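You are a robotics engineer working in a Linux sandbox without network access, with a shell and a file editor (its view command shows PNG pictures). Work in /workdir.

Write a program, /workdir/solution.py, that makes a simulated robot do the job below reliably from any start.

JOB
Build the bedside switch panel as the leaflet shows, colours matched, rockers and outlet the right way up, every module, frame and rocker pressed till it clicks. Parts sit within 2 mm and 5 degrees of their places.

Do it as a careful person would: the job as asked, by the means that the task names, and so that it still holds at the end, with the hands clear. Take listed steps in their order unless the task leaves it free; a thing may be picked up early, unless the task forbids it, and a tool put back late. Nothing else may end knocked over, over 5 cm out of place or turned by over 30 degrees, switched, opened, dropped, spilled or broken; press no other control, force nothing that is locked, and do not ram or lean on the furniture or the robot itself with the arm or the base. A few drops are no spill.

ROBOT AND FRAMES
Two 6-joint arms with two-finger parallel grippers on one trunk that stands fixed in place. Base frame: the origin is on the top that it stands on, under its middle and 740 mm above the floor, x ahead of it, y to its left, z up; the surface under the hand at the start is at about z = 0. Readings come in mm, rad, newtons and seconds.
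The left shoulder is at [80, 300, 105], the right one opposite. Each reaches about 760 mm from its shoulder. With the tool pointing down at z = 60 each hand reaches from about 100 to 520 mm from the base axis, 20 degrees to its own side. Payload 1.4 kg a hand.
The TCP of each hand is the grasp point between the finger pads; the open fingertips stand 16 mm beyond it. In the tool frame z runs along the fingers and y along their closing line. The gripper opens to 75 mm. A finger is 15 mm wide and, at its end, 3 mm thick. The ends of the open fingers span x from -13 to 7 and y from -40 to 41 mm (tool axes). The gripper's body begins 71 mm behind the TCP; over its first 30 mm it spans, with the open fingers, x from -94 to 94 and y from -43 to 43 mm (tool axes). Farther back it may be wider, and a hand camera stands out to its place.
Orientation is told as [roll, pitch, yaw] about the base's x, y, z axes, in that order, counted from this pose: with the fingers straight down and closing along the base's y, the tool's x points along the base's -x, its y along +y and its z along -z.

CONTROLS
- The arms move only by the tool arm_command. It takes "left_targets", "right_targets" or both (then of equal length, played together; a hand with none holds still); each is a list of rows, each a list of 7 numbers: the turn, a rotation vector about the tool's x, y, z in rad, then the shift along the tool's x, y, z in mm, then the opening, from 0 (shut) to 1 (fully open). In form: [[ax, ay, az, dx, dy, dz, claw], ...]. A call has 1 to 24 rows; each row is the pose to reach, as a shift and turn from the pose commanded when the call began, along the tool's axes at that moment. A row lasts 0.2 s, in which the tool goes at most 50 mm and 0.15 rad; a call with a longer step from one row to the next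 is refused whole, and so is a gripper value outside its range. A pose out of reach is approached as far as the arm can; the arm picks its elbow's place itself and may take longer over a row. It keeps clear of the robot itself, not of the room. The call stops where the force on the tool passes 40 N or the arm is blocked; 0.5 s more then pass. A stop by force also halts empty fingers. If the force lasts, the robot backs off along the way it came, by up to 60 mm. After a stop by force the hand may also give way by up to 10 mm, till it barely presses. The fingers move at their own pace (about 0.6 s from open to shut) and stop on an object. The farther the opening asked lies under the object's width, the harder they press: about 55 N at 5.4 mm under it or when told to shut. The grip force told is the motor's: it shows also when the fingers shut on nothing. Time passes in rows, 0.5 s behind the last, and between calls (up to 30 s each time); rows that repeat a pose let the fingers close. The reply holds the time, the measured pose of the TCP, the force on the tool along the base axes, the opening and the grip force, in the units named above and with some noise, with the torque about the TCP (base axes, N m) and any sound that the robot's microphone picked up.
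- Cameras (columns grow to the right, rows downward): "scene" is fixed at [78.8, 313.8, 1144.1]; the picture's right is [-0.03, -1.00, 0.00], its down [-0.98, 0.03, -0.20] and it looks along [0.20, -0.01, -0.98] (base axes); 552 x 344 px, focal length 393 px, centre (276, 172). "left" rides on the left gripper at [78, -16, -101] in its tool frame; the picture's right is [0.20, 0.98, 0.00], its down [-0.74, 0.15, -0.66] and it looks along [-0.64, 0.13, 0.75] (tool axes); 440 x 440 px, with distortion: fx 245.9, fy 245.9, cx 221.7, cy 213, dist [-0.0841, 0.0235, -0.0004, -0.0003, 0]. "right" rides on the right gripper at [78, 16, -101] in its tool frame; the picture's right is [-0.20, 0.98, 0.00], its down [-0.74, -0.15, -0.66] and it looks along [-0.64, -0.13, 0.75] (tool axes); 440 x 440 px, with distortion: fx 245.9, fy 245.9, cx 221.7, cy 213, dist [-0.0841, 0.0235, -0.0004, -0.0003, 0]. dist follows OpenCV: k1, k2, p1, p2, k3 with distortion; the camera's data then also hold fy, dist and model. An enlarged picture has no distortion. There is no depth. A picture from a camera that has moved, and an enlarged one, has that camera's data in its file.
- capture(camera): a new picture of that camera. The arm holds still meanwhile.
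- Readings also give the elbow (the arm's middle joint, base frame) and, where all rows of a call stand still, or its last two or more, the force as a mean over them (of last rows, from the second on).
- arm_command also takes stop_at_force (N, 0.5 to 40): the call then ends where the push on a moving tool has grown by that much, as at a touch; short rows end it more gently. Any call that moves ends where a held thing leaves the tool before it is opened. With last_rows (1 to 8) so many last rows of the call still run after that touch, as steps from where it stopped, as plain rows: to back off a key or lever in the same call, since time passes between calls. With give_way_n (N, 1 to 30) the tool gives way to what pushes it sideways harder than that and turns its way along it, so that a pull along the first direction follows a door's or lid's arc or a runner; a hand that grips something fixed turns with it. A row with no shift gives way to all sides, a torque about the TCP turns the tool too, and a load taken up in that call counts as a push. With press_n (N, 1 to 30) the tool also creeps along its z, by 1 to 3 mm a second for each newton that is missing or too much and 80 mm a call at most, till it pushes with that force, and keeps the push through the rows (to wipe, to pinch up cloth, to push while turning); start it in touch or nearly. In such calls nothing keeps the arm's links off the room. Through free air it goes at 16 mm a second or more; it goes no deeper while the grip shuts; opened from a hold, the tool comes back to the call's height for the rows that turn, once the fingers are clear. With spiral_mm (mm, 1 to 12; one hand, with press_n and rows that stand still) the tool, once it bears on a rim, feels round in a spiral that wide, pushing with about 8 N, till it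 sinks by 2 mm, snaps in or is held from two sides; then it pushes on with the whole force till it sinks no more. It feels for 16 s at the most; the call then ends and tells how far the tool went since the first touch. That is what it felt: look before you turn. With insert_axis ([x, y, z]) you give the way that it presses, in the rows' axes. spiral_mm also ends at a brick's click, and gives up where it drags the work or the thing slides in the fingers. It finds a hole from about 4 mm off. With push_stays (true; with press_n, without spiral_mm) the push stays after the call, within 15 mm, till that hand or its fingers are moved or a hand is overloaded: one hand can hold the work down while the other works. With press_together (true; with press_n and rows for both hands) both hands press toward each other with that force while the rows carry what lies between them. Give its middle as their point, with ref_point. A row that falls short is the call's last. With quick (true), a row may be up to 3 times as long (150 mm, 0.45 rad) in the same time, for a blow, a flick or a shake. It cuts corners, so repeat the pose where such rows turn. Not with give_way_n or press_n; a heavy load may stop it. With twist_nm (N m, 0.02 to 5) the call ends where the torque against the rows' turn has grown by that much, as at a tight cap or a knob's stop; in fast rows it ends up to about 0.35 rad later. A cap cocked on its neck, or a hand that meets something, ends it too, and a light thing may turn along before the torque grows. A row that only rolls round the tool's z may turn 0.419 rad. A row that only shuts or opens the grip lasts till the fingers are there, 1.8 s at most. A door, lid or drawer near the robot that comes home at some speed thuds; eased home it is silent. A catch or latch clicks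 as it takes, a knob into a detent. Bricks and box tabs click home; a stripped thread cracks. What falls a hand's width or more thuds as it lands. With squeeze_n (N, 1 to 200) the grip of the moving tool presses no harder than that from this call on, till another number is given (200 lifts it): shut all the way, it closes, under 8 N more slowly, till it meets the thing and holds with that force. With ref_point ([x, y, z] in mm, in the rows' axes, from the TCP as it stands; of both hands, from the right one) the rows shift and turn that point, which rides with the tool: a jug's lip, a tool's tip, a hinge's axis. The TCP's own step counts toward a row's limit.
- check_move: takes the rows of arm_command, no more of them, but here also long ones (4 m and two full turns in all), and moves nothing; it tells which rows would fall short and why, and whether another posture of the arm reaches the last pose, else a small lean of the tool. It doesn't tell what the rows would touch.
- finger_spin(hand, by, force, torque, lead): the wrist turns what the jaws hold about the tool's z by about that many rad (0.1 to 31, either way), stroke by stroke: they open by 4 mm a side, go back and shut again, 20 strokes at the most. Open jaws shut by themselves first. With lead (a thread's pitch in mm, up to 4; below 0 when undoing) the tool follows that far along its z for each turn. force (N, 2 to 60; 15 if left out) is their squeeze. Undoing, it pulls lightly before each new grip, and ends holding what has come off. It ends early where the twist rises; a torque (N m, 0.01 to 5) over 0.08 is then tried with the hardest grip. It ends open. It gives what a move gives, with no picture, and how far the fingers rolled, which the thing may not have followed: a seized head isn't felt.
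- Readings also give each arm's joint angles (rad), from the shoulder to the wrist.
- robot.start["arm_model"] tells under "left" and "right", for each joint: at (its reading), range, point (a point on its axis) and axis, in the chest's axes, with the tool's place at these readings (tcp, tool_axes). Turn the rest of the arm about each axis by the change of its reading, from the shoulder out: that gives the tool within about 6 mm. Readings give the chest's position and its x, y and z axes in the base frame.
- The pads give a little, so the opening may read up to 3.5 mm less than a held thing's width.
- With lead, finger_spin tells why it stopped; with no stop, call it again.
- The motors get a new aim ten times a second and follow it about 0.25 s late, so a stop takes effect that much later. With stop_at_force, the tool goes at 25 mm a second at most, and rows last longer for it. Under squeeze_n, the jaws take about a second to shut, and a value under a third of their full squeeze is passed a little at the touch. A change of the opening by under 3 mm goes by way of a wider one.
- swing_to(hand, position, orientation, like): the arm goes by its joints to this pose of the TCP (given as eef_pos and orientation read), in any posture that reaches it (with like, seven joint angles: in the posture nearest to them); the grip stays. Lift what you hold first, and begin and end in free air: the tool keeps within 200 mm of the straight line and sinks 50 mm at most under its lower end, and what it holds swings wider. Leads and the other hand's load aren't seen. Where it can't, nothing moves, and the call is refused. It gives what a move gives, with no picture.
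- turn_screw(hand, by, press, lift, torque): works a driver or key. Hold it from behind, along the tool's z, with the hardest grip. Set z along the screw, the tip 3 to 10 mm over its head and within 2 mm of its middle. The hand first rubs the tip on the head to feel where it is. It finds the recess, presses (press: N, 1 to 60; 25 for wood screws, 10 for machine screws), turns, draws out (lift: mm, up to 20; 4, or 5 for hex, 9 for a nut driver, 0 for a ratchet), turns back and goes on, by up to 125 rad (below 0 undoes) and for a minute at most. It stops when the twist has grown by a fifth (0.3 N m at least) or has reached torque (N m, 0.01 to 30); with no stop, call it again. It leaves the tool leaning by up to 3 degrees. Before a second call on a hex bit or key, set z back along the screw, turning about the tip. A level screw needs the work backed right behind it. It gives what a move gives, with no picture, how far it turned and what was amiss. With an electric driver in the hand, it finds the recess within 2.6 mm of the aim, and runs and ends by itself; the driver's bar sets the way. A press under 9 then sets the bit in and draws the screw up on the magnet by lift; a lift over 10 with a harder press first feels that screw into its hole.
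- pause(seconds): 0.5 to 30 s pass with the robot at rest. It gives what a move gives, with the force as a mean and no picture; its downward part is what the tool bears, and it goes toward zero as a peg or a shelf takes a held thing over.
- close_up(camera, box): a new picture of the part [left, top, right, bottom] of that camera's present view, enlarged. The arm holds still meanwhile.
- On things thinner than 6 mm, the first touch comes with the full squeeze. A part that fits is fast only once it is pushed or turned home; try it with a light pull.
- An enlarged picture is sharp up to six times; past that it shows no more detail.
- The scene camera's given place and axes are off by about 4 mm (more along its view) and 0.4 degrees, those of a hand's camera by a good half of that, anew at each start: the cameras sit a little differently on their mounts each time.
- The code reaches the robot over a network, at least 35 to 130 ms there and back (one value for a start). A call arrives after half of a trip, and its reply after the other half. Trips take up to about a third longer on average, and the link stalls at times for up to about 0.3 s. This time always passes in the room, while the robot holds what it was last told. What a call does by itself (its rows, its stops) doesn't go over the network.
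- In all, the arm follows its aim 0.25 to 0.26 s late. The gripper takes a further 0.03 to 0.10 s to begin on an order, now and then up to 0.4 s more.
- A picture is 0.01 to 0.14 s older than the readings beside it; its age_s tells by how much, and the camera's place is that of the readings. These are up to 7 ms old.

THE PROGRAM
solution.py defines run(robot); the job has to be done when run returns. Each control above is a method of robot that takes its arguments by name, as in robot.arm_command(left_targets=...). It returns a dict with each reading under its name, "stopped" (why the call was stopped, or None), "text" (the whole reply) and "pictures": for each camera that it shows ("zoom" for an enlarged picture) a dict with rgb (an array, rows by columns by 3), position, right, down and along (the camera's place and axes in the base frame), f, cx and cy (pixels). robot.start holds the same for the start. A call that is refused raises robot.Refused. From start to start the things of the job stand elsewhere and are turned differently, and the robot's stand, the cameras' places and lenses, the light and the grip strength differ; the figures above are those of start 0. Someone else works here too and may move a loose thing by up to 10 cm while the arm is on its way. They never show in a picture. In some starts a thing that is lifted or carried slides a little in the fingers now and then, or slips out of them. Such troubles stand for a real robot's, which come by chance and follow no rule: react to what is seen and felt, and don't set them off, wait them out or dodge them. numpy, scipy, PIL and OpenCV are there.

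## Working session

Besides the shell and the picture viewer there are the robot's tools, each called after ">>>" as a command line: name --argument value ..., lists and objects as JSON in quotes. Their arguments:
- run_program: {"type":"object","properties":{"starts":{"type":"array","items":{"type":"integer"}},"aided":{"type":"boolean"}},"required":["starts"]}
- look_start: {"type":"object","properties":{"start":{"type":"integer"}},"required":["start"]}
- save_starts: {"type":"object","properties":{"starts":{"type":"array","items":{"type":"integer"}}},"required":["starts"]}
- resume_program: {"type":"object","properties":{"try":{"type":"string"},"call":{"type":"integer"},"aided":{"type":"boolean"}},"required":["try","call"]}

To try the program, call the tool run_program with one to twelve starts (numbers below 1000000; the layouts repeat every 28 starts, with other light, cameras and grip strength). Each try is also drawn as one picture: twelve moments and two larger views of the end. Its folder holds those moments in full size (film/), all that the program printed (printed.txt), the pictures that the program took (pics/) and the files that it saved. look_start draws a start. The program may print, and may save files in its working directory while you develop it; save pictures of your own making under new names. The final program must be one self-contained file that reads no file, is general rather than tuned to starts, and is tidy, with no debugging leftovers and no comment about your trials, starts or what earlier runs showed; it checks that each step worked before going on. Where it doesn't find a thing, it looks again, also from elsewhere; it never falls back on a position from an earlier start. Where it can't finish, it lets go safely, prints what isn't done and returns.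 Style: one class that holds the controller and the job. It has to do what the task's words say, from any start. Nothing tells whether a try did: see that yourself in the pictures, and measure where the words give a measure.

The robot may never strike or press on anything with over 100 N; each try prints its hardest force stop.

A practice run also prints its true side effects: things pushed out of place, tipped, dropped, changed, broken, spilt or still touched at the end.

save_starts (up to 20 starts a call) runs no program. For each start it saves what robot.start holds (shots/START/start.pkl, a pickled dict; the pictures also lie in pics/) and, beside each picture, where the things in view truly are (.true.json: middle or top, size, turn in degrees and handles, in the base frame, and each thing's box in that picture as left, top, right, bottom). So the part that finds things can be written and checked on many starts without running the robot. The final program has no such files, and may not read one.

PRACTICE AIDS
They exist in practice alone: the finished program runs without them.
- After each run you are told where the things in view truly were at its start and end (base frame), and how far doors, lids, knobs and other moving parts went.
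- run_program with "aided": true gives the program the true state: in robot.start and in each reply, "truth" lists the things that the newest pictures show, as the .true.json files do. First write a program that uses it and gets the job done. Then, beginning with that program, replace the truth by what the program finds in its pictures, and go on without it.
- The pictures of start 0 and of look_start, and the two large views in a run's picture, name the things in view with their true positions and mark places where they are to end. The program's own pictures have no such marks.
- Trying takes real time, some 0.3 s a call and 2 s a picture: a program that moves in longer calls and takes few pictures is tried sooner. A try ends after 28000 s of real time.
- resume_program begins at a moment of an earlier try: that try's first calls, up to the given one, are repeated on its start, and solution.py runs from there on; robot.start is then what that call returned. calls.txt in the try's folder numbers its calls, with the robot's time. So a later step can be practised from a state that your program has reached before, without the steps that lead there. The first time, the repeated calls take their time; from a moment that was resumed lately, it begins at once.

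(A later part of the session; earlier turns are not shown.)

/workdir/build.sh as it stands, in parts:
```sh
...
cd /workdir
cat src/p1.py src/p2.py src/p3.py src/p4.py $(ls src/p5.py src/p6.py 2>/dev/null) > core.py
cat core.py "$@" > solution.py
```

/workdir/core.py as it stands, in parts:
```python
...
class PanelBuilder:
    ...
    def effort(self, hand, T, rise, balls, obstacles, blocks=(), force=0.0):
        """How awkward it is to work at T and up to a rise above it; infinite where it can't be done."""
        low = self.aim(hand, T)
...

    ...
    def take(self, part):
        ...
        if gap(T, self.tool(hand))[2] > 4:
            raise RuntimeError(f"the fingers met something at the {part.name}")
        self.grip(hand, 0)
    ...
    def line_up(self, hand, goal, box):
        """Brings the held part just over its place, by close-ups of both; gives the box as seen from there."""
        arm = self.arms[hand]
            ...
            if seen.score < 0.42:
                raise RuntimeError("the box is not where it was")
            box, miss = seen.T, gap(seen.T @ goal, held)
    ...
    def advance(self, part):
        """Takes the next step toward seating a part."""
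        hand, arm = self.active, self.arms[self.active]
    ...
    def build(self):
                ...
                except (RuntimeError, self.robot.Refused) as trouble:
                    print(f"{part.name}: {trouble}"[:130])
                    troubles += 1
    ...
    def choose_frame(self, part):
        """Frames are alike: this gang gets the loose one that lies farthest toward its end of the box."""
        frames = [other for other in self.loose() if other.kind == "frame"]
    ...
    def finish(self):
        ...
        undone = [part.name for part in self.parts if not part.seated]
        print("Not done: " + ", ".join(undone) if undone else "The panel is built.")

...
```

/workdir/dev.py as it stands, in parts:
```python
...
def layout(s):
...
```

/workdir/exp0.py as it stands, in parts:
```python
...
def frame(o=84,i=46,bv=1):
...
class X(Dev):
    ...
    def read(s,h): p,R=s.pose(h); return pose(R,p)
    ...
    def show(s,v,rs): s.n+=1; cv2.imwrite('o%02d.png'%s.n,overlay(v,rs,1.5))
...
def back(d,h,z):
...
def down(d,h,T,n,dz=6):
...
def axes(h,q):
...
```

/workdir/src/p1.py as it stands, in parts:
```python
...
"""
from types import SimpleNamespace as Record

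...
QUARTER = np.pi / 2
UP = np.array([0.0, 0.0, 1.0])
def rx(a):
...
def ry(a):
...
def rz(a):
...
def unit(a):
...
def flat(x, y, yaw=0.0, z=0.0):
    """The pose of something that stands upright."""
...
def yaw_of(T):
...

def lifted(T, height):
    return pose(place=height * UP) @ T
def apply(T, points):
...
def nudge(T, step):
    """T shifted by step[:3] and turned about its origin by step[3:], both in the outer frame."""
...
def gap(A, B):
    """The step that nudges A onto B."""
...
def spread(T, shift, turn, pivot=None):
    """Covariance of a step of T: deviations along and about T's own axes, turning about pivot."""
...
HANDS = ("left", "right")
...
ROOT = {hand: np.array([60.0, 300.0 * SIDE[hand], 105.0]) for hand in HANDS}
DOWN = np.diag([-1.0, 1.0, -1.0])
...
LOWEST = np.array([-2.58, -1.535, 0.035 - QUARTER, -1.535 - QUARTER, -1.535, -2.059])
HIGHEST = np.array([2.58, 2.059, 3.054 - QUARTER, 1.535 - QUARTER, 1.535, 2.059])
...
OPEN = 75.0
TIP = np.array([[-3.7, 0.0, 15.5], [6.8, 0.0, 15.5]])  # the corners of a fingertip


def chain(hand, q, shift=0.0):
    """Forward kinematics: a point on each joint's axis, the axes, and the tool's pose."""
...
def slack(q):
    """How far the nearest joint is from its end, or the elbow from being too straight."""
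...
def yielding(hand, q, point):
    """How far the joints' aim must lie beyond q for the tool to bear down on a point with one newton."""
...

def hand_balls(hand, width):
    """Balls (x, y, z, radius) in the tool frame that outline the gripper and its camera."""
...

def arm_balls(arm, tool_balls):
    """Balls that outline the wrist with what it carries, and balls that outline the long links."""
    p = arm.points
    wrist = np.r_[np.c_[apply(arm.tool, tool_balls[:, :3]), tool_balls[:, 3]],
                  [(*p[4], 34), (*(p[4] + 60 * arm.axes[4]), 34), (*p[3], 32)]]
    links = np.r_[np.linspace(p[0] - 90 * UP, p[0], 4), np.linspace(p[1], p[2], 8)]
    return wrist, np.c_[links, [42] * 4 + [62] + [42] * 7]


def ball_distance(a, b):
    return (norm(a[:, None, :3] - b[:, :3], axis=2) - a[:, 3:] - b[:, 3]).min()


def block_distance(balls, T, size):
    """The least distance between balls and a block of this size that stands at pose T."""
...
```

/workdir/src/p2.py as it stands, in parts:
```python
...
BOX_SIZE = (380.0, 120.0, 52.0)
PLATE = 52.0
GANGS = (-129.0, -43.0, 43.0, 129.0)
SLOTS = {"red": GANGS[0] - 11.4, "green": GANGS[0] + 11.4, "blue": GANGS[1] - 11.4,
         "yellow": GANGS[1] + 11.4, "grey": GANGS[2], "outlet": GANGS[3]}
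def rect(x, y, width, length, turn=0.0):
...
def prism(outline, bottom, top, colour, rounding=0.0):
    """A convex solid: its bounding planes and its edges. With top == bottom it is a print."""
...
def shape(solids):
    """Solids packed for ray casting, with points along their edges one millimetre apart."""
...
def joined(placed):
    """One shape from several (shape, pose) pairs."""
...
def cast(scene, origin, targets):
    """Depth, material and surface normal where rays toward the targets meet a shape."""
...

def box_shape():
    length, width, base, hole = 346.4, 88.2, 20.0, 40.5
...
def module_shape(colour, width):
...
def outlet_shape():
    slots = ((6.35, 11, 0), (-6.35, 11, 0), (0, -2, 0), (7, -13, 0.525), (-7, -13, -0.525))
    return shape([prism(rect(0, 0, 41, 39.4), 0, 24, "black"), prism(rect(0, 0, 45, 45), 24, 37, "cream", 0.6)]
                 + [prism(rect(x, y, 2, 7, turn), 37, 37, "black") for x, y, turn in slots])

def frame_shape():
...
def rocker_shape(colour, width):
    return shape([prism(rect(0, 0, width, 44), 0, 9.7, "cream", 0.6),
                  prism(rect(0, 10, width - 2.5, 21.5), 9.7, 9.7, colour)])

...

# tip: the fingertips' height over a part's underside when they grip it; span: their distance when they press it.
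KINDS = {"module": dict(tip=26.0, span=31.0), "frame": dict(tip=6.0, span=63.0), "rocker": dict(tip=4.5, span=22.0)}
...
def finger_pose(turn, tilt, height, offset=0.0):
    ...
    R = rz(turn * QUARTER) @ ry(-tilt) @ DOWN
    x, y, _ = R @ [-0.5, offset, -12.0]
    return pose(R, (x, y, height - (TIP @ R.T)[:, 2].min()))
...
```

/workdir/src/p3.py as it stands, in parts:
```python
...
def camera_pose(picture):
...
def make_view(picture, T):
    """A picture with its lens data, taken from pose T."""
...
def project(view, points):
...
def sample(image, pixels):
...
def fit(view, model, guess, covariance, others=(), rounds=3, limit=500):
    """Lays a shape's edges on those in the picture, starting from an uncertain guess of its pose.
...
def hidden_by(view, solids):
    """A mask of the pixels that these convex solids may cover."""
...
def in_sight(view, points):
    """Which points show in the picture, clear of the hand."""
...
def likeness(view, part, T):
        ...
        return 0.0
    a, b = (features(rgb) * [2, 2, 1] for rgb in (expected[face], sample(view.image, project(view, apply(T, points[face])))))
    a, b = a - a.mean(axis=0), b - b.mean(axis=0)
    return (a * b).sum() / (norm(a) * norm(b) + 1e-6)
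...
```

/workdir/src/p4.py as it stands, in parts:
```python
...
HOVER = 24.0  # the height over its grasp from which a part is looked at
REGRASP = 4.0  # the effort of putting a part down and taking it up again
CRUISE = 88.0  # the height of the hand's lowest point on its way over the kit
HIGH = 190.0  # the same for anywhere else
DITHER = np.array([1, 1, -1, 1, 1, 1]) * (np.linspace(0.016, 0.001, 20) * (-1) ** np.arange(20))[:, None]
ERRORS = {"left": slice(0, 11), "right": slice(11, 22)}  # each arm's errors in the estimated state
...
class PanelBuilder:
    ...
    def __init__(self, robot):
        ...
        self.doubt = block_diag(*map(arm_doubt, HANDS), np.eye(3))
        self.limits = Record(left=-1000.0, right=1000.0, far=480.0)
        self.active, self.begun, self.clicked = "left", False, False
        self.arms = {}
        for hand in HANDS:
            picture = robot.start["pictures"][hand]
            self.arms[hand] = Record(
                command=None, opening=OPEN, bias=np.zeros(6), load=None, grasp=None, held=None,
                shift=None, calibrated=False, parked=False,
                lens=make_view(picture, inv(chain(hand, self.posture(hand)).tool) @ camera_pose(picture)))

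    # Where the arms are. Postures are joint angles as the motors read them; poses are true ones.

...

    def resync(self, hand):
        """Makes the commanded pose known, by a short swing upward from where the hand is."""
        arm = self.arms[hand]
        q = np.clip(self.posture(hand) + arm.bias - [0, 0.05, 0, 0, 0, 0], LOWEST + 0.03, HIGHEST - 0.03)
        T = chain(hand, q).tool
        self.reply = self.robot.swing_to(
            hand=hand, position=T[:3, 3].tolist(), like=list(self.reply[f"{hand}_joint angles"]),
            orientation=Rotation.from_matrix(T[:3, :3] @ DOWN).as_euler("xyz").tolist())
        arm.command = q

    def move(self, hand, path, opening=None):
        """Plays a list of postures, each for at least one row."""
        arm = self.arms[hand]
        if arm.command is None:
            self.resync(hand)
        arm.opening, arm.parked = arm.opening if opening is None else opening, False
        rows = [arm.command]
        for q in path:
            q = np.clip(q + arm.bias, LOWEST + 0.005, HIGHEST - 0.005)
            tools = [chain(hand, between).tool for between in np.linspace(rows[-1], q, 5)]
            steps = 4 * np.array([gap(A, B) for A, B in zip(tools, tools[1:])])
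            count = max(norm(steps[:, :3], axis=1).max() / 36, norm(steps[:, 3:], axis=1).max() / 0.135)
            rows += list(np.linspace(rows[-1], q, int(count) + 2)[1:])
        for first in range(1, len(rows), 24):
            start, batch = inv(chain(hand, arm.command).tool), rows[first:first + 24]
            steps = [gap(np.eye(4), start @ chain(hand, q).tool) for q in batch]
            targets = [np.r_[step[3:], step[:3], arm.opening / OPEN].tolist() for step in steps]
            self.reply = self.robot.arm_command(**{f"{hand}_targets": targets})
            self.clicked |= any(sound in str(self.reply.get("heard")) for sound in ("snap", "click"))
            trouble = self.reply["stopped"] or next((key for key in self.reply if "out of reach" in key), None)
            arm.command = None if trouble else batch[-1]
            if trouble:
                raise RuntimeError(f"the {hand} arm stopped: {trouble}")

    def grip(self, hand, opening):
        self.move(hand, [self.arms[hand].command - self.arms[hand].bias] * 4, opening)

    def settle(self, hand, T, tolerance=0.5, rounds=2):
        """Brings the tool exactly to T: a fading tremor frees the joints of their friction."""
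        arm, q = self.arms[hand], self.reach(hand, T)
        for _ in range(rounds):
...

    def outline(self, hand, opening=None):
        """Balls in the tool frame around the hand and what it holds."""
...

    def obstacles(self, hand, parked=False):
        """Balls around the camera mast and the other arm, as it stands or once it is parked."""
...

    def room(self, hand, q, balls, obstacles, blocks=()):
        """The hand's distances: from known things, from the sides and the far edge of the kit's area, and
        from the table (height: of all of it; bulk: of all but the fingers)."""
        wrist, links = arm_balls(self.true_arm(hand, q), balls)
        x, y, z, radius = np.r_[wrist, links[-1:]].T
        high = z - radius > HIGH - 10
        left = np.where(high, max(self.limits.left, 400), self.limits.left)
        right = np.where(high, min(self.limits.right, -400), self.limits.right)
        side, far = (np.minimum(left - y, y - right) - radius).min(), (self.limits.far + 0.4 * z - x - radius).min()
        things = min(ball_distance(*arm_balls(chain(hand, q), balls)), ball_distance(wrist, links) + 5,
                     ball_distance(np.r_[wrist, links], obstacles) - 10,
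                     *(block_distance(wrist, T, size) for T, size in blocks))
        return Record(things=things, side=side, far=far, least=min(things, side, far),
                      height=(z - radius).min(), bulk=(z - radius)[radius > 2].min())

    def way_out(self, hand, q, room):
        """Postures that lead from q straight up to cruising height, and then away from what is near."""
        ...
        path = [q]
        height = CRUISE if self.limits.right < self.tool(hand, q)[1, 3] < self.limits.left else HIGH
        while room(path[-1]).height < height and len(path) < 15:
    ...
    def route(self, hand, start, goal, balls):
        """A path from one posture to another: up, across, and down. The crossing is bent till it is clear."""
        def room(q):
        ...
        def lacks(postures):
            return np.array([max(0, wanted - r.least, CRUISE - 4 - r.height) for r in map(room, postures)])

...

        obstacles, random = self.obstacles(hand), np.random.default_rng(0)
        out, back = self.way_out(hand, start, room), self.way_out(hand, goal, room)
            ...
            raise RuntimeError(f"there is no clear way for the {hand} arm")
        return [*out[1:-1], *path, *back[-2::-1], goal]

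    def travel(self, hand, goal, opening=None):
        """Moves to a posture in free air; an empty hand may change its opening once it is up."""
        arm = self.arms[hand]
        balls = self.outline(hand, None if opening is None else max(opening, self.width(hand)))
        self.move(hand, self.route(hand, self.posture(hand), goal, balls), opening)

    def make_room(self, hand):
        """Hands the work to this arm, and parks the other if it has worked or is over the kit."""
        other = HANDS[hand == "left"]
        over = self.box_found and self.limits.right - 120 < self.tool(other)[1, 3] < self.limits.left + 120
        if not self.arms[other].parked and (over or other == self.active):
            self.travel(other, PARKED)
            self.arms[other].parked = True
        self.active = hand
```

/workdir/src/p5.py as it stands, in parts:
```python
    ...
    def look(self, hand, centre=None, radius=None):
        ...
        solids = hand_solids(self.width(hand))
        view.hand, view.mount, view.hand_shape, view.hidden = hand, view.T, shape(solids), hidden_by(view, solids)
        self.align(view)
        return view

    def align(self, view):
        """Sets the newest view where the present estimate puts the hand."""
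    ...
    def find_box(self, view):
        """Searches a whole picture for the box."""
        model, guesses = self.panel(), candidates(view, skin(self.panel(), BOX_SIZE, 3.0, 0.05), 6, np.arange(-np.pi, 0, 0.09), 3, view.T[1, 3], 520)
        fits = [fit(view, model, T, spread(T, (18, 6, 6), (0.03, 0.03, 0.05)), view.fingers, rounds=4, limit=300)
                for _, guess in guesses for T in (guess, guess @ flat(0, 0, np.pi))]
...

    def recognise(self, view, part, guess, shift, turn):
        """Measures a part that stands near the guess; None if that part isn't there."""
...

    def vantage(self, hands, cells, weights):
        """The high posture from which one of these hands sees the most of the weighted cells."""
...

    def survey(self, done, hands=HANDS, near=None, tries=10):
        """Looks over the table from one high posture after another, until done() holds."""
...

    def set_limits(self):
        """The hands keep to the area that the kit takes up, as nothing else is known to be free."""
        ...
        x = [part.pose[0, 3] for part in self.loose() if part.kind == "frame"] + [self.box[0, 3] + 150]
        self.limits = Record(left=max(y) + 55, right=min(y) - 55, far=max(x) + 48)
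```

```bash
cd /workdir && cp -r src old/src_022 && python3 - <<'E'
def sub(f,a,b):
    s=open(f).read(); assert s.count(a)==1,(f,a,s.count(a)); open(f,'w').write(s.replace(a,b))
def cut(f,a,b,new):
    s=open(f).read(); i=s.index(a); j=s.index(b,i) if b else len(s); open(f,'w').write(s[:i]+new+s[j:])
# ---- p1
sub('src/p1.py','''def lifted(T, height):''','''def lean_of(T):
    """The angle between a pose's z axis and the vertical, up or down."""
    return np.arccos(min(abs(T[2, 2]), 1))


def lifted(T, height):''')
sub('src/p1.py','''def hand_balls(hand, width):''','''@lru_cache(maxsize=None)
def hand_balls(hand, width):''')
sub('src/p1.py','''from types import''','''from functools import lru_cache
from types import''')
cut('src/p1.py','def arm_balls','def ball_distance','''def arm_balls(arm, tool_balls):
    """Balls that outline the wrist with what it carries, the base with the upper arm, and the forearm."""
    p, across, out = arm.points, arm.axes[3], arm.axes[4]
    around = np.arange(6) * np.pi / 3
    motor = p[4] + 82 * out + 25 * (np.outer(np.cos(around), across) + np.outer(np.sin(around), np.cross(out, across)))
    wrist = np.r_[np.c_[apply(arm.tool, tool_balls[:, :3]), tool_balls[:, 3]], np.c_[motor, np.full(6, 11)],
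                  np.c_[[p[3], p[4], p[4] + 55 * out], np.full(3, 34)]]
    upper = np.c_[np.r_[np.linspace(p[0] - 90 * UP, p[0], 4), np.linspace(p[1], p[2], 8)], [42] * 4 + [62] + [42] * 7]
    return wrist, upper, np.c_[np.linspace(p[2], p[3], 8), np.full(8, 34)]


''')
# ---- p2
sub('src/p2.py','''    return shape([prism(rect(0, 0, width, 44), 0, 9.7, "cream", 0.6),
                  prism(rect(0, 10, width - 2.5, 21.5), 9.7, 9.7, colour)])''','''    return shape([prism(rect(0, 0, width, 44), 0, 10, "cream", 0.4),
                  prism(rect(0, 9.9, width - 3, 21.5), 10.55, 10.55, colour)])''')
sub('src/p2.py','''def box_shape():''','''def surface(model, size):
    """Points spread evenly over the outside of a shape, from its middle, with their materials and normals."""
    middle, step, rows = size[2] / 2 * UP, max(size) / 12, []
    ticks = [(np.arange(count) + 0.5 - count / 2) * side / count for side in size for count in [round(side / step)]]
    for axis in np.r_[np.eye(3), -np.eye(3)]:
        grid = np.stack(np.meshgrid(*[[0] if a else t for a, t in zip(axis, ticks)]), axis=-1).reshape(-1, 3)
        depth, materials, normals = cast(model, 1e5 * axis, grid + middle)
        rows.append(np.c_[1e5 * axis + depth[:, None] * unit(grid + middle - 1e5 * axis) - middle,
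                          normals, materials][materials > 0])
    rows = np.concatenate(rows)
    return Record(points=rows[:, :3], normals=rows[:, 3:6], materials=rows[:, 6].astype(int))


def box_shape():''')
sub('src/p2.py','''    return shape([prism(rect(0, 0, 41, 39.4), 0, 24, "black"), prism(rect(0, 0, 45, 45), 24, 37, "cream", 0.6)]
''','''    return shape([prism(rect(0, 0, 41, 39.4), 0, 24, "black"), prism(rect(0, 0, 45, 45), 24, 37, "cream", 0.6)]
''')
cut('src/p2.py','# tip: the fingertips',None,'''# grip: the height on a part at which the fingers take it; span: their distance when they press it.
KINDS = {"module": dict(grip=27.0, span=31.0), "frame": dict(grip=7.0, span=63.0), "rocker": dict(grip=5.4, span=22.0)}
# A part's turn when it lies on each of its faces, and the flips that it takes from there to stand upright.
STANCES = np.array([np.eye(3), ry(QUARTER), ry(-QUARTER), rx(QUARTER), rx(-QUARTER), rx(np.pi)])
FLIPS = (0, 1, 1, 1, 1, 2)
TILTS = (0.0, 0.2, -0.2, 0.4, -0.4, 0.55, -0.55, 0.7, 0.85, -0.7)  # of the fingers, about their closing line
SKEWS = [(yaw, roll) for roll in (0, 0.25, -0.25) for yaw in (0, 0.25, -0.25, 0.5, -0.5, 0.8, -0.8)]


def finger_pose(turn, tilt, height, offset=0.0):
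    """The tool over a part's middle, or beside it along the closing line, with its tips at this height."""
    R = rz(turn * QUARTER) @ ry(-tilt) @ DOWN
    x, y, _ = R @ [-0.5, offset, -12.0]
    return pose(R, (x, y, height - (TIP @ R.T)[:, 2].min()))


def resting(part, R, x, y):
    """The pose of a part that touches the table with this turn, its middle over (x, y)."""
    return pose(R, (*((x, y) - R[:2] @ part.middle), -(part.corners @ R[2]).min()))


def landings(part, grip):
    """How a part can be set down with the tool at pose grip on it, the fewest flips from upright first.

    Where the hand would meet the table, the part is let go leaning a little and drops onto its face.
    """
    balls = hand_balls("left", OPEN)
    balls = balls[balls[:, 3] > 2]
    centres, options = apply(grip, balls[:, :3]), []
    for flips, stance in zip(FLIPS, part.stances):
        if abs(stance[2] @ grip[:3, 1]) < 0.45 and stance[2] @ grip[:3, 2] < -0.3:
            for lean in (0, 0.1, -0.1, 0.18, -0.18, 0.26, -0.26):
                R = stance @ Rotation.from_rotvec(lean * grip[:3, 1]).as_matrix()
                if (centres @ R[2] - balls[:, 3]).min() - (part.corners @ R[2]).min() > 7:
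                    options.append(Record(flips=flips, stance=stance, turn=R))
                    break
    return options


def grasps(part):
    """The tool's poses on a part for each of its stances, with the flips that are left after setting it down."""
    found = []
    for stance, turn, tilt in product(part.stances, range(4), TILTS):
        closing = np.abs(rz(turn * QUARTER)[:, 1] @ stance)
        point = part.middle if closing[2] > 0.5 else part.grip * UP
        width, offsets = (19, (-32.5, 32.5)) if part.kind == "frame" else (round(closing @ part.size), (0,))
        for offset in offsets:
            T = pose(stance.T, point) @ finger_pose(turn, tilt, -1.0, offset)
            found.append(Record(T=T, width=width, flips=min((way.flips for way in landings(part, T)), default=3)))
    return found


def make_part(name, kind, model, size, face, seat, turns, heights):
    """face: the height of the face that is pressed; seat: its pose in the box; turns: the quarter turns
    that leave it the same; heights: those above its seat at which it is clear of its neighbours, at
    which it would catch on a rim, and at which it comes to rest in the fingers."""
    part = Record(name=name, kind=kind, shape=model, size=size, face=face, seat=seat, turns=turns, **KINDS[kind],
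                  **dict(zip(("entry", "rim", "rest"), heights)), stances=STANCES[:1 if kind == "frame" else 6],
                  middle=size[2] / 2 * UP, corners=np.array(list(product((-0.5, 0.5), (-0.5, 0.5), (0, 1)))) * size,
                  skin=skin(model, size, 1.0 if name == "outlet" else 2.0), surface=surface(model, size),
                  pose=None, sighting=None, last_seen=None, tried=[], box=None, presses=0, placed=False, seated=False)
    part.grasps = grasps(part)
    return part


def kit():
    """The parts in the leaflet's order."""
    switches = [(colour, 45.0 if x in GANGS else 22.0, x, colour in ("green", "yellow"))
                for colour, x in SLOTS.items() if colour != "outlet"]
    parts = [make_part(f"{colour} module", "module", module_shape(colour, width), (width, 45, 36), 32,
                       flat(x, 0, 0, PLATE - 24), (0, 2), (31 if second else 24, 24, 8))
             for colour, width, x, second in switches]
    parts += [make_part("outlet", "module", outlet_shape(), (45, 45, 37), 37,
                        flat(SLOTS["outlet"], 0, 0, PLATE - 24), (0,), (24, 24, 8))]
    parts += [make_part(f"frame {k + 1}", "frame", frame_shape(), (84, 84, 12), 12,
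                        flat(x, 0, 0, PLATE), (0, 1, 2, 3), (13, 13, 7) if x == SLOTS["outlet"] else (13, 8, 2))
              for k, x in enumerate(GANGS)]
    parts += [make_part(f"{colour} rocker", "rocker", rocker_shape(colour, width), (width, 44, 10), 10,
                        flat(x, 0, 0, PLATE + 8), (0,), (10, 9, 0) if second else (4, 6, 0))
              for colour, width, x, second in switches]
    return parts


''')
sub('src/p1.py','''from types import''','''from itertools import product
from types import''')
# ---- p3
sub('src/p3.py','''    a, b = (features(rgb) * [2, 2, 1] for rgb in (expected[face], sample(view.image, project(view, apply(T, points[face])))))
''','''    seen = sample(view.image, project(view, apply(T, points[face])))
    a, b = (features(rgb) * [2, 2, 1] for rgb in (expected[face], seen))
''')
s=open('src/p3.py').read().rstrip('\n')+'''


def stray_poses(view, part, scene, near, reach, count):
    """The poses, lying any way up on the known scene around a place, in which a part best explains the
    colours that the scene doesn't. A population of guesses is bred toward them."""
    def cells(points):
        index = np.rint((points[..., :2] - grid[0, 0, :2]) / cell).astype(int).clip(0, len(grid) - 1)
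        return index[..., 1], index[..., 0]

    def rate(turns, places):
        """Lowers each guess onto the scene; gives its score."""
        points = part.surface.points @ turns.transpose(0, 2, 1) + places[:, None]
        rise = (relief[cells(points)] - points[..., 2]).max(axis=1)
        places[:, 2] += rise
        rays = points + rise[:, None, None] * UP - eye
        distance, at = norm(rays, axis=2), cells(eye + rays * (near[2] - eye[2]) / rays[..., 2:])
        facing = -((part.surface.normals @ turns.transpose(0, 2, 1)) * rays).sum(axis=2) / distance
        shown = np.maximum(facing, 0) * (distance < depth[at] + 4)
        return ((shown * evidence[(part.surface.materials, *at)]).mean(axis=1)
                - 0.004 * (places[:, 2] - relief[cells(places)]) - 0.1 * (norm(places - near, axis=1) / reach) ** 2)

    def fittest(turns, places, scores, count, apart):
        """The best guesses that differ from each other in place or in the way they lie."""
        scores, chosen = scores.copy(), []
        while len(chosen) < count and scores.max() > -np.inf:
            k = scores.argmax()
            chosen.append(k)
            alike = np.abs((turns[:, :, 0] * turns[k, :, 0]).sum(axis=1)) > (0.8 if part.kind != "frame" else -1)
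            scores[(norm(places - places[k], axis=1) < apart) & (turns[:, 2] @ turns[k, 2] > 0.9) & alike] = -np.inf
        return turns[chosen], places[chosen]

    def shaken(turns, angle):
        steps = random.normal(0, angle, (len(turns), 3)) * random.random((len(turns), 1))
        return Rotation.from_rotvec(steps).as_matrix() @ turns

    cell, eye, random = reach / 80, view.T[:3, 3], np.random.default_rng(0)
    steps = np.arange(-80, 81) * cell
    grid = near + np.stack(np.meshgrid(steps, steps, 0), axis=-1)[:, :, 0]
    depth, behind = np.array([cast(scene, eye, row)[:2] for row in grid]).swapaxes(0, 1)
    relief = np.maximum([1e5 - cast(scene, near * [1, 1, 0] + 1e5 * UP, row)[0] for row in grid], 0)
    relief = cv2.erode(relief, np.ones((3, 3)))
    likely = np.log([sample(tone, project(view, grid)) + 0.03 for tone in view.tones])
    evidence = (likely - np.take_along_axis(likely, behind[None].astype(int), axis=0)) * in_sight(view, grid)
    evidence[:, [0, -1]] = evidence[:, :, [0, -1]] = 0
    odd = cv2.blur(evidence[np.unique(part.surface.materials)].max(axis=0), (5, 5)).clip(0) ** 2 + 1e-6
    odd *= np.exp(-2 * (norm(grid - near, axis=2) / reach) ** 2)
    rays = unit(grid - eye).reshape(-1, 3)
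    ground = eye + rays * np.minimum(depth.ravel(), -eye[2] / rays[:, 2])[:, None] - rays * part.middle[2]
    places = ground[random.choice(odd.size, 3000, p=odd.ravel() / odd.sum())]
    turns = Rotation.from_rotvec(random.uniform(-np.pi, np.pi, (3000, 1)) * UP).as_matrix()
    turns = shaken(turns @ part.stances[random.integers(len(part.stances), size=3000)], 0.4)
    places -= np.einsum("nij,nj->ni", turns, random.choice(part.surface.points, 3000))
    for step in np.geomspace(1, 0.2, 10):
        turns, places = (np.repeat(a, 25, axis=0) for a in fittest(turns, places, rate(turns, places), 40, 15))
        child = np.arange(len(turns)) % 25 > 0
        turns[child] = shaken(turns[child], 0.5 * step)
        places[child] += random.normal(0, 6 * step, (child.sum(), 3))
    return [pose(R, place - R @ part.middle) for R, place in zip(*fittest(turns, places, rate(turns, places), count, 15))]


'''
open('src/p3.py','w').write(s)
# ---- p4
f='src/p4.py'
sub(f,'''REGRASP = 4.0  # the effort of putting a part down and taking it up again
''','''REGRASP = 4.0  # the effort of putting a part down and taking it up again
FLIP = 10.0  # the same, with a quarter turn onto another face
''')
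cut(f,'''        self.limits = Record(left=-1000''','''    # Where the arms''','''        self.limits = Record(left=-1000.0, right=1000.0, far=480.0)
        self.active, self.clicked, self.loosened, self.taken_spots = "left", False, [], []
        self.arms = {}
        for hand in HANDS:
            picture = robot.start["pictures"][hand]
            self.arms[hand] = Record(
                command=None, in_step=False, opening=OPEN, bias=np.zeros(6), load=None,
                shift=None, calibrated=False, parked=False,
                lens=make_view(picture, inv(chain(hand, self.posture(hand)).tool) @ camera_pose(picture)))

''')
cut(f,'''    def resync(self''','''    def grip(self''','''    def resync(self, hand):
        """Makes the commanded pose known, by a short swing upward from where the hand is."""
        arm = self.arms[hand]
        arm.command = self.posture(hand) + arm.bias
        q = np.clip(arm.command - [0, 0.05, 0, 0, 0, 0], LOWEST + 0.03, HIGHEST - 0.03)
        T = chain(hand, q).tool
        with suppress(self.robot.Refused):
            self.reply = self.robot.swing_to(
                hand=hand, position=T[:3, 3].tolist(), like=list(self.reply[f"{hand}_joint angles"]),
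                orientation=Rotation.from_matrix(T[:3, :3] @ DOWN).as_euler("xyz").tolist())
            arm.command, arm.in_step = q, not self.reply["stopped"]

    def listen(self, hand):
        """A part snaps when it is pressed home, and pops when it comes off again."""
        heard = str(self.reply.get("heard"))
        if "pop" in heard and not self.clicked:
            self.loosened += [part for part in self.parts if part.seated
                              and norm((self.box @ part.seat - self.tool(hand))[:2, 3]) < 100]
        self.clicked = "pop" not in heard and (self.clicked or "snap" in heard or "click" in heard)

    def move(self, hand, path, opening=None):
        """Plays a list of postures, each for at least one row."""
        arm = self.arms[hand]
        if not arm.in_step:
            self.resync(hand)
        arm.opening, arm.parked = arm.opening if opening is None else min(opening, OPEN), False
        rows = [arm.command]
        for q in path:
            q = np.clip(q + arm.bias, LOWEST + 0.005, HIGHEST - 0.005)
            tools = [chain(hand, between).tool for between in np.linspace(rows[-1], q, 5)]
            steps = 4 * np.array([gap(A, B) for A, B in zip(tools, tools[1:])])
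            count = max(norm(steps[:, :3], axis=1).max() / 36, norm(steps[:, 3:], axis=1).max() / 0.135)
            rows += list(np.linspace(rows[-1], q, int(count) + 2)[1:])
        for first in range(1, len(rows), 24):
            start, batch = inv(chain(hand, arm.command).tool), rows[first:first + 24]
            steps = [gap(np.eye(4), start @ chain(hand, q).tool) for q in batch]
            targets = [np.r_[step[3:], step[:3], arm.opening / OPEN].tolist() for step in steps]
            self.reply, arm.command = self.robot.arm_command(**{f"{hand}_targets": targets}), batch[-1]
            self.listen(hand)
            trouble = self.reply["stopped"] or next((key for key in self.reply if "out of reach" in key), None)
            if trouble:
                arm.in_step = False
                raise RuntimeError(f"{hand} arm: {trouble}")

''')
sub('src/p1.py','''from functools''','''from contextlib import suppress
from functools''')
cut(f,'''    def outline(self''','''    def obstacles''','''    def outline(self, hand, opening=0):
        """Balls in the tool frame around the hand, opened at least so far, and around what it holds."""
        arm = self.arms[hand]
        balls = hand_balls(hand, round(max(opening, self.width(hand))))
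        return np.r_[balls, np.c_[apply(arm.held, arm.load.corners), np.zeros(8)]] if arm.load else balls

    def cruise(self):
        return max([CRUISE] + [apply(part.pose, part.corners)[:, 2].max() + 20 for part in self.loose()])

''')
cut(f,'''    def room(self''','''    def way_out''','''    def room(self, hand, q, balls, obstacles, blocks=()):
        """The hand's distances: from the robot, from the blocks, from the sides and the far edge of the
        kit's area, and from the table (height: of all of it; bulk: of all but the fingers)."""
        wrist, upper, fore = arm_balls(self.true_arm(hand, q), balls)
        x, y, z, radius = np.r_[wrist, upper[-1:]].T
        high = z - radius > HIGH - 10
        left = np.where(high, max(self.limits.left, 400), self.limits.left)
        right = np.where(high, min(self.limits.right, -400), self.limits.right)
        side, far = (np.minimum(left - y, y - right) - radius).min(), (self.limits.far + 0.4 * z - x - radius).min()
        robot = min(ball_distance(*arm_balls(chain(hand, q), balls)[:2]), ball_distance(wrist, upper) + 5,
                    ball_distance(np.r_[wrist, upper], obstacles) - 10, ball_distance(fore, obstacles))
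        return Record(robot=robot, blocks=min((block_distance(wrist, *block) for block in blocks), default=np.inf),
                      side=side, far=far, least=min(robot, side, far),
                      height=(z - radius).min(), bulk=(z - radius)[radius > 2].min())

''')
sub(f,"height = CRUISE if self.limits.right","height = self.cruise() if self.limits.right")
sub(f,'''"""A path from one posture to another: up, across, and down. The crossing is bent till it is clear."""''','''"""The way up from one posture, and the way across and down to another, bent till it is clear."""''')
sub(f,"CRUISE - 4 - r.height","cruise - 4 - r.height")
sub(f,"obstacles, random = self.obstacles(hand), np","obstacles, cruise, random = self.obstacles(hand), self.cruise(), np")
sub(f,"return [*out[1:-1], *path, *back[-2::-1], goal]","return out[1:], [*path[1:], *back[-2::-1], goal]")
cut(f,'''    def travel(self''',None,'''    def travel(self, hand, goal, opening=None):
        """Moves to a posture in free air; an empty hand may change its opening once it is up."""
        up, onward = self.route(hand, self.posture(hand), goal, self.outline(hand, opening or 0))
        if opening is not None and up:
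            self.move(hand, up)
            up = []
        self.move(hand, up + onward, opening)

    def park(self, hand):
        self.travel(hand, PARKED)
        self.arms[hand].parked = True

    def make_room(self, hand):
        """Hands the work to this arm, and parks the other if it has worked or is over the kit."""
        other = HANDS[hand == "left"]
        over = self.box_found and self.limits.right - 120 < self.tool(other)[1, 3] < self.limits.left + 120
        if not self.arms[other].parked and (over or other == self.active):
            self.park(other)
        self.active = hand
''')
# ---- p5
f='src/p5.py'
sub(f,'''view.hand, view.mount, view.hand_shape, view.hidden = hand, view.T, shape(solids), hidden_by(view, solids)
''','''view.hand, view.mount, view.hand_shape, view.hidden = hand, view.T, shape(solids), hidden_by(view, solids)
        view.close_ups = []
''')
sub(f,'''    def align(self, view):''','''    def enlarged(self, view, points):
        """A close-up that shows these points of the newest view, taken now unless there is one already."""
        for close_up in view.close_ups:
            if in_sight(close_up, points).all():
                return close_up
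        middle = points.mean(axis=0)
        view.close_ups.append(self.look(view.hand, middle, max(0.37 * norm(middle - view.T[:3, 3]), 80)))
        return view.close_ups[-1]

    def align(self, view):''')
sub(f,'''        model, guesses = self.panel(), candidates(view, skin(self.panel(), BOX_SIZE, 3.0, 0.05), 6, np.arange(-np.pi, 0, 0.09), 3, view.T[1, 3], 520)
''','''        model, yaws = self.panel(), np.arange(-np.pi, 0, 0.09)
        guesses = candidates(view, skin(model, BOX_SIZE, 3.0, 0.05), 6, yaws, 3, view.T[1, 3], 520)
''')
cut(f,'''    def recognise(self''','''    def vantage''','''    def surroundings(self, part, near, reach):
        """The shapes and poses of the known things around a place, but for this part."""
        things = [(other.shape, other.pose) for other in self.loose()
                  if other is not part and norm(other.pose[:2, 3] - near[:2]) < reach + other.size[1] / 2]
        by_box = block_distance(np.array([(*near[:2], 5, reach)]), self.box, BOX_SIZE) < 0
        return things + [(self.panel(), self.box)] * int(by_box)

    def recognise(self, view, part, guess, shift, turn, lean=0.003):
        """Measures a part that lies near the guess, give or take a shift, a turn and a lean; None if it doesn't."""
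        def rated(seen):
            """A frame's hole shows what it lies on, and only a part's face has a pattern to go by."""
            seen.patterned = seen.T[2, 2] > 0.7 and (part.kind != "frame" or lean < 0.01)
            seen.alike = likeness(view, part, seen.T) if seen.patterned else 0.5
            seen.merit = 2 * seen.score + seen.alike
            return seen

        middle = apply(guess, part.middle)
        others = view.fingers + self.surroundings(part, middle, 70)
        own = spread(pose(place=guess[:3, 3]), (shift, shift, 0.3 + 30 * lean), (lean, lean, turn), middle)
        first = rated(fit(view, part.shape, guess, self.uncertainty(view, guess)[1] + own, others, limit=300))
        turned = [first.T @ flat(0, 0, k * QUARTER) for k in range(1, 4 // len(part.turns)) if first.patterned]
        seen = max([first] + [rated(fit(view, part.shape, T, spread(T, 1.5, 0.02), others, limit=300))
                              for T in turned if likeness(view, part, T) > 0.25], key=lambda seen: seen.merit)
        rivals = [likeness(view, other, seen.T) for other in self.parts if seen.patterned and other.size == part.size]
        if seen.score < 0.4 or seen.merit < 1.3 or seen.alike < max([0.3] + rivals) - 0.02:
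            return None
        level = seen.T[2, 2] > 0.995 and seen.T[2, 3] < 9
        return Record(part=part, merit=seen.merit, hand=view.hand, q=self.posture(view.hand), level=level,
                      eye=view.mount[:3, 3], T=inv(view.tool) @ seen.T, seen=seen.T)

    def note(self, sighting):
        """Takes a sighting as a part's pose; it may show that the part lies in its place in the box."""
        part = sighting.part
        part.placed, part.box = self.in_place(part, inv(self.box) @ sighting.seen), None
        part.pose, part.sighting = None, None if part.placed else sighting
        self.update_pose(part)

    def in_place(self, part, T):
        misses = [gap(part.seat @ flat(0, 0, turn * QUARTER), T) for turn in part.turns]
        return any(norm(miss[:2]) < 2.5 and miss[2] < part.rim - 2 and norm(miss[3:]) < 0.12 for miss in misses)

    def lose(self, part, near):
        part.last_seen, part.pose, part.sighting, part.placed = near, None, None, False

    def update_pose(self, part):
        """Puts a part where it was last seen; one that stands on the table is put on it along that line of sight."""
        if part.sighting:
            tool = self.tool(part.sighting.hand, part.sighting.q)
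            eye, T = apply(tool, part.sighting.eye), tool @ part.sighting.T
            ray = apply(T, part.face * UP) - eye
            part.pose = flat(*(eye + ray * (part.face - eye[2]) / ray[2])[:2], yaw_of(T)) if part.sighting.level else T

    def loose(self):
        return [part for part in self.parts if part.pose is not None]

    def blocks(self, but=None):
        """The poses and sizes of what stands on the table."""
        box = [(self.box, (*BOX_SIZE[:2], 20)), (self.box, (347, 89, PLATE))]
        box += [(self.box @ part.seat, part.size) for part in self.parts if part.seated]
        return box + [(part.pose, part.size) for part in self.loose() if part is not but] + self.taken_spots

    def occupied(self, T):
        return any(block_distance(np.array([[*T[:2, 3], 5, 8]]), *block) < 0 for block in self.blocks())

    def scan(self, view):
        """Searches a whole picture for missing parts that stand on the table, and checks each find in a close-up."""
        missing = [part for part in self.parts if part.pose is None and not part.placed]
        frames = [part for part in missing if part.kind == "frame"]
        sightings = []
        for part in [part for part in missing if part.kind != "frame"] + frames[:1]:
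            yaws = np.arange(0, 2 * np.pi / len(part.turns), np.pi / 12)
            for score, guess in candidates(view, part.skin, 3, yaws, 6, self.box[1, 3], 440):
                corners = apply(guess, np.c_[rect(0, 0, *np.add(part.size[:2], 10)), np.full(4, part.face)])
                if score > 0.42 and not self.occupied(guess) and in_sight(view, corners).all():
                    sightings.append(self.recognise(self.enlarged(view, corners), part, guess, 4, 0.15))
        for sighting in sorted(filter(None, sightings), key=lambda sighting: -sighting.merit):
            if sighting.part.kind == "frame":
                sighting.part = next((frame for frame in frames if frame.pose is None), frames[0])
            if sighting.part.pose is None and not self.occupied(sighting.seen):
                self.note(sighting)

    def hunt(self, view, part, near, reach):
        """Searches a whole picture for a part that may lie any way up around a place; None if it doesn't show."""
        scene = joined([(self.bare_box, lifted(self.box, -100))] + self.surroundings(part, near, 1.5 * reach))
        sightings = [self.recognise(self.enlarged(view, apply(guess, part.corners)), part, guess, 4, 0.12, 0.12)
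                     for guess in stray_poses(view, part, scene, near, reach, 6)
                     if in_sight(view, apply(guess, part.corners)).mean() > 0.7]
        return max(filter(None, sightings), key=lambda sighting: sighting.merit, default=None)

''')
cut(f,'''    def survey(self''','''    def set_limits''','''    def overviews(self, count, hands=HANDS, near=None):
        """Whole pictures of the table, or of a place on it, from one high posture after another."""
        cells = np.stack(np.meshgrid(np.arange(80, 600, 25), np.arange(-500, 900, 25), 20), axis=-1).reshape(-1, 3)
        unseen = np.ones(len(cells))
        for _ in range(count):
            if near is not None:
                weights = np.exp(-norm(cells[:, :2] - near[:2], axis=1) / 70)
            elif self.box_found:
                weights = np.abs(cells[:, 1] - self.box[1, 3]) < 400
            else:
                weights = (np.abs(cells[:, 0] - 270) < 100) & (np.abs(cells[:, 1] - 200) < 400)
            hand, q, shown = self.vantage(hands, cells, weights * unseen)
            unseen[shown] *= 0.15
            arm = self.arms[hand]
            self.make_room(hand)
            self.travel(hand, q, None if arm.load else OPEN if arm.shift is None else 0)
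            if arm.shift is None and not arm.load:
                self.measure_mount(hand)
                self.grip(hand, 0)
            view = self.look(hand)
            view.tones = tones(view)
            if not self.box_found or self.sight_box(view) is None:
                self.find_box(view)
            if self.box_found:
                yield view

    def survey(self):
        """Finds the box and the parts."""
        for view in self.overviews(10):
            self.scan(view)
            self.set_limits()
            if len(self.loose()) == len(self.parts):
                break

    def search(self, part):
        """Looks for a part around the place where it was last seen, and then all over the table."""
        if part.last_seen is not None:
            for tries, view in enumerate(self.overviews(4, near=part.last_seen)):
                sighting = self.hunt(view, part, part.last_seen, 150 + 20 * tries)
                if sighting:
                    return self.note(sighting)
        for view in self.overviews(5):
            self.scan(view)
            if part.pose is not None:
                return None
        raise RuntimeError("it is nowhere to be seen")

''')
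E
cat > src/p6.py <<'E'

    # Choosing grasps and places.

    def effort(self, hand, T, rise, balls, obstacles, blocks=(), force=0.0):
        """How awkward it is to work at T and up to a rise above it; infinite where it can't be done."""
        low = self.aim(hand, T)
        high = None if low is None else self.aim(hand, lifted(T, rise))
        if high is None:
            return np.inf
        tight = min(slack(low), slack(high), slack(low + force * yielding(hand, low, T[:3, 3])) + 0.05)
        room = self.room(hand, low, balls, obstacles, blocks)
        inside = min(self.limits.left - T[1, 3], T[1, 3] - self.limits.right, MARGIN)
        if tight < 0.045 or room.robot < 1.5 or room.blocks < -5 or room.bulk < 6 or room.side < inside - MARGIN - 10:
            return np.inf
        return (3 * lean_of(T) + 8 * max(0, 0.15 - tight) + 0.2 * max(0, 12 - min(room.robot, room.blocks))
                + 3 * max(0, 1.5 - room.blocks) + 0.3 * max(0, -room.side, -room.far))

    def seating(self, hand, part, grip, width, obstacles):
        """The least effort to seat a part with the tool at pose grip on it, and the part's pose in the box then.

        The fingers must close square on it, and keep off the side on which it has a neighbour.
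        """
        tilt, closing = np.arctan2(-grip[2, 0], -grip[2, 2]), np.abs(grip[:3, 1])
        square = closing[1] > 0.995 or (closing[0] > 0.995 and part.size[0] > 40)
        options = [(np.inf, None)]
        if square and -0.48 < tilt < 0.63 and apply(grip, TIP)[:, 2].min() > part.grip - 5:
            for goal in (part.seat @ flat(0, 0, turn * QUARTER) for turn in part.turns):
                if (goal @ grip - part.seat)[0, 3] > -25:
                    effort = self.effort(hand, self.box @ goal @ grip, part.entry + 10, hand_balls(hand, width),
                                         obstacles, force=22)
                    options.append((effort + 3 * abs(tilt), goal))
        return min(options, key=lambda option: option[0])

    def ways(self, part):
        """Each hand and grasp for a part, with the effort that is left once it is held so: by the best way
        (rest), and by way of the table (detour). What has been tried on this part counts against them."""
        ways = []
        for hand in HANDS:
            obstacles = self.obstacles(hand, parked=True)
            for grasp in part.grasps:
                toll = sum(0.3 + 2 * np.exp(-norm(gap(way.grasp.T, grasp.T)[3:]) / 0.4)
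                           for way in part.tried if way.hand == hand) + 0.7 * (hand != self.active)
                ways.append(Record(hand=hand, grasp=grasp, obstacles=obstacles, toll=toll,
                                   rest=toll + self.seating(hand, part, grasp.T, grasp.width, obstacles)[0]))
        least = min(way.rest for way in ways)
        if least == np.inf:
            raise RuntimeError("no hand reaches its place")
        for way in ways:
            way.detour = way.toll + least + REGRASP + FLIP * way.grasp.flips
            way.rest = min(way.rest, way.detour)
        return ways

    def best_way(self, ways, T, blocks, bound=np.inf, skews=SKEWS):
        """The way to pick up a part at T that leaves the least effort in all, if that is under the bound.

        A grasp may be skew, the more so across a narrow side; it then serves only to move the part.
        """
        blocks = [(P, size) for P, size in blocks if norm(P[:2, 3] - T[:2, 3]) < 190 + size[0] / 2]
        ways = [way for way in ways if T[2, :3] @ way.grasp.T[:3, 2] < -0.55]
        best = None
        for (yaw, roll), way in product(skews, ways):
            rest = way.detour + 1 + 4 * abs(yaw) + 10 * abs(roll) if yaw or roll else way.rest
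            G = T @ way.grasp.T
            if rest + 3 * lean_of(G) - abs(3 * roll) >= bound or (way.grasp.width > 22 and (roll or abs(yaw) > 0.5)):
                continue
            pad, along = apply(G, PAD), unit(np.cross(G[:3, 1], UP))
            G = pose(place=pad) @ nudge(flat(0, 0, yaw), np.r_[0, 0, 0, roll * along]) @ pose(place=-pad) @ G
            for spare, toll in ((20, 0), (10, 2)):
                opening = round(min(way.grasp.width + spare + 30 * abs(yaw), OPEN))
                if rest + toll + 3 * lean_of(G) < bound:
                    effort = rest + toll + self.effort(way.hand, G, HOVER, hand_balls(way.hand, opening),
                                                       way.obstacles, blocks)
                    if effort < bound:
                        bound, best = effort, Record(**vars(way), grip=inv(T) @ G, opening=opening, effort=effort)
        return best

    def free_spot(self, hand, ways):
        """How to put the held part down for a better grasp: its pose when let go, and when it has settled."""
        arm, blocks, obstacles = self.arms[hand], self.blocks(), self.obstacles(hand, parked=True)
        part, grip, balls = arm.load, inv(arm.held), hand_balls(hand, round(self.width(hand) + 18))
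        radius, onward = np.hypot(*part.size[:2]) / 2 + 22, min(ways, key=lambda way: way.rest).hand
        spots = [(x, y) for x in np.arange(135, self.limits.far - radius, 35)
                 for y in np.arange(self.limits.right + MARGIN, self.limits.left - MARGIN, 35)
                 if min(block_distance(np.array([(x, y, 5, radius)]), *block) for block in blocks) > 0]
        spots.sort(key=lambda spot: sum(abs(norm(spot - ROOT[user][:2]) - 330) for user in (hand, onward))
                   + 0.3 * norm(spot - (self.box @ part.seat)[:2, 3]))
        for landing in landings(part, grip):
            usable = [way for way in ways if landing.stance[2] @ way.grasp.T[:3, 2] < -0.6]
            least = min(way.rest + 3 * lean_of(landing.stance @ way.grasp.T[:3, :3]) for way in usable)
            best, bound = None, least + 9
            for count, (x, y) in enumerate(spots):
                if best and bound < least + 3 * lean_of(landing.turn @ grip[:3, :3]) + 0.15 * count + 0.3:
                    break
                for yaw in np.arange(0, 2 * np.pi, np.pi / 8):
                    T, settled = (resting(part, rz(yaw) @ R, x, y) for R in (landing.turn, landing.stance))
                    effort = self.effort(hand, T @ grip, HOVER, balls, obstacles, blocks)
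                    if effort + least < bound:
                        effort += abs(self.aim(hand, T @ grip)[5]) / 4
                        way = self.best_way(usable, settled, blocks, bound - effort, SKEWS[:1])
                        best, bound = ((T, settled), effort + way.effort) if way else (best, bound)
            if best:
                return best
        raise RuntimeError("there is no free spot for it")

    # The steps of the job.

    def take(self, part):
        """Picks a part up, unless it turns out to lie otherwise than was thought."""
        way, expected = self.best_way(self.ways(part), part.pose, self.blocks(but=part)), part.pose
        if way is None:
            self.lose(part, apply(expected, part.middle))
            raise RuntimeError("there is no grasp for it")
        hand, arm = way.hand, self.arms[way.hand]
        if not arm.calibrated:
            any(arm.calibrated for _ in self.overviews(4, [hand], self.box[:3, 3]))
            return
        self.make_room(hand)
        part.tried.append(way)
        self.travel(hand, self.reach(hand, lifted(expected @ way.grip, HOVER)), way.opening)
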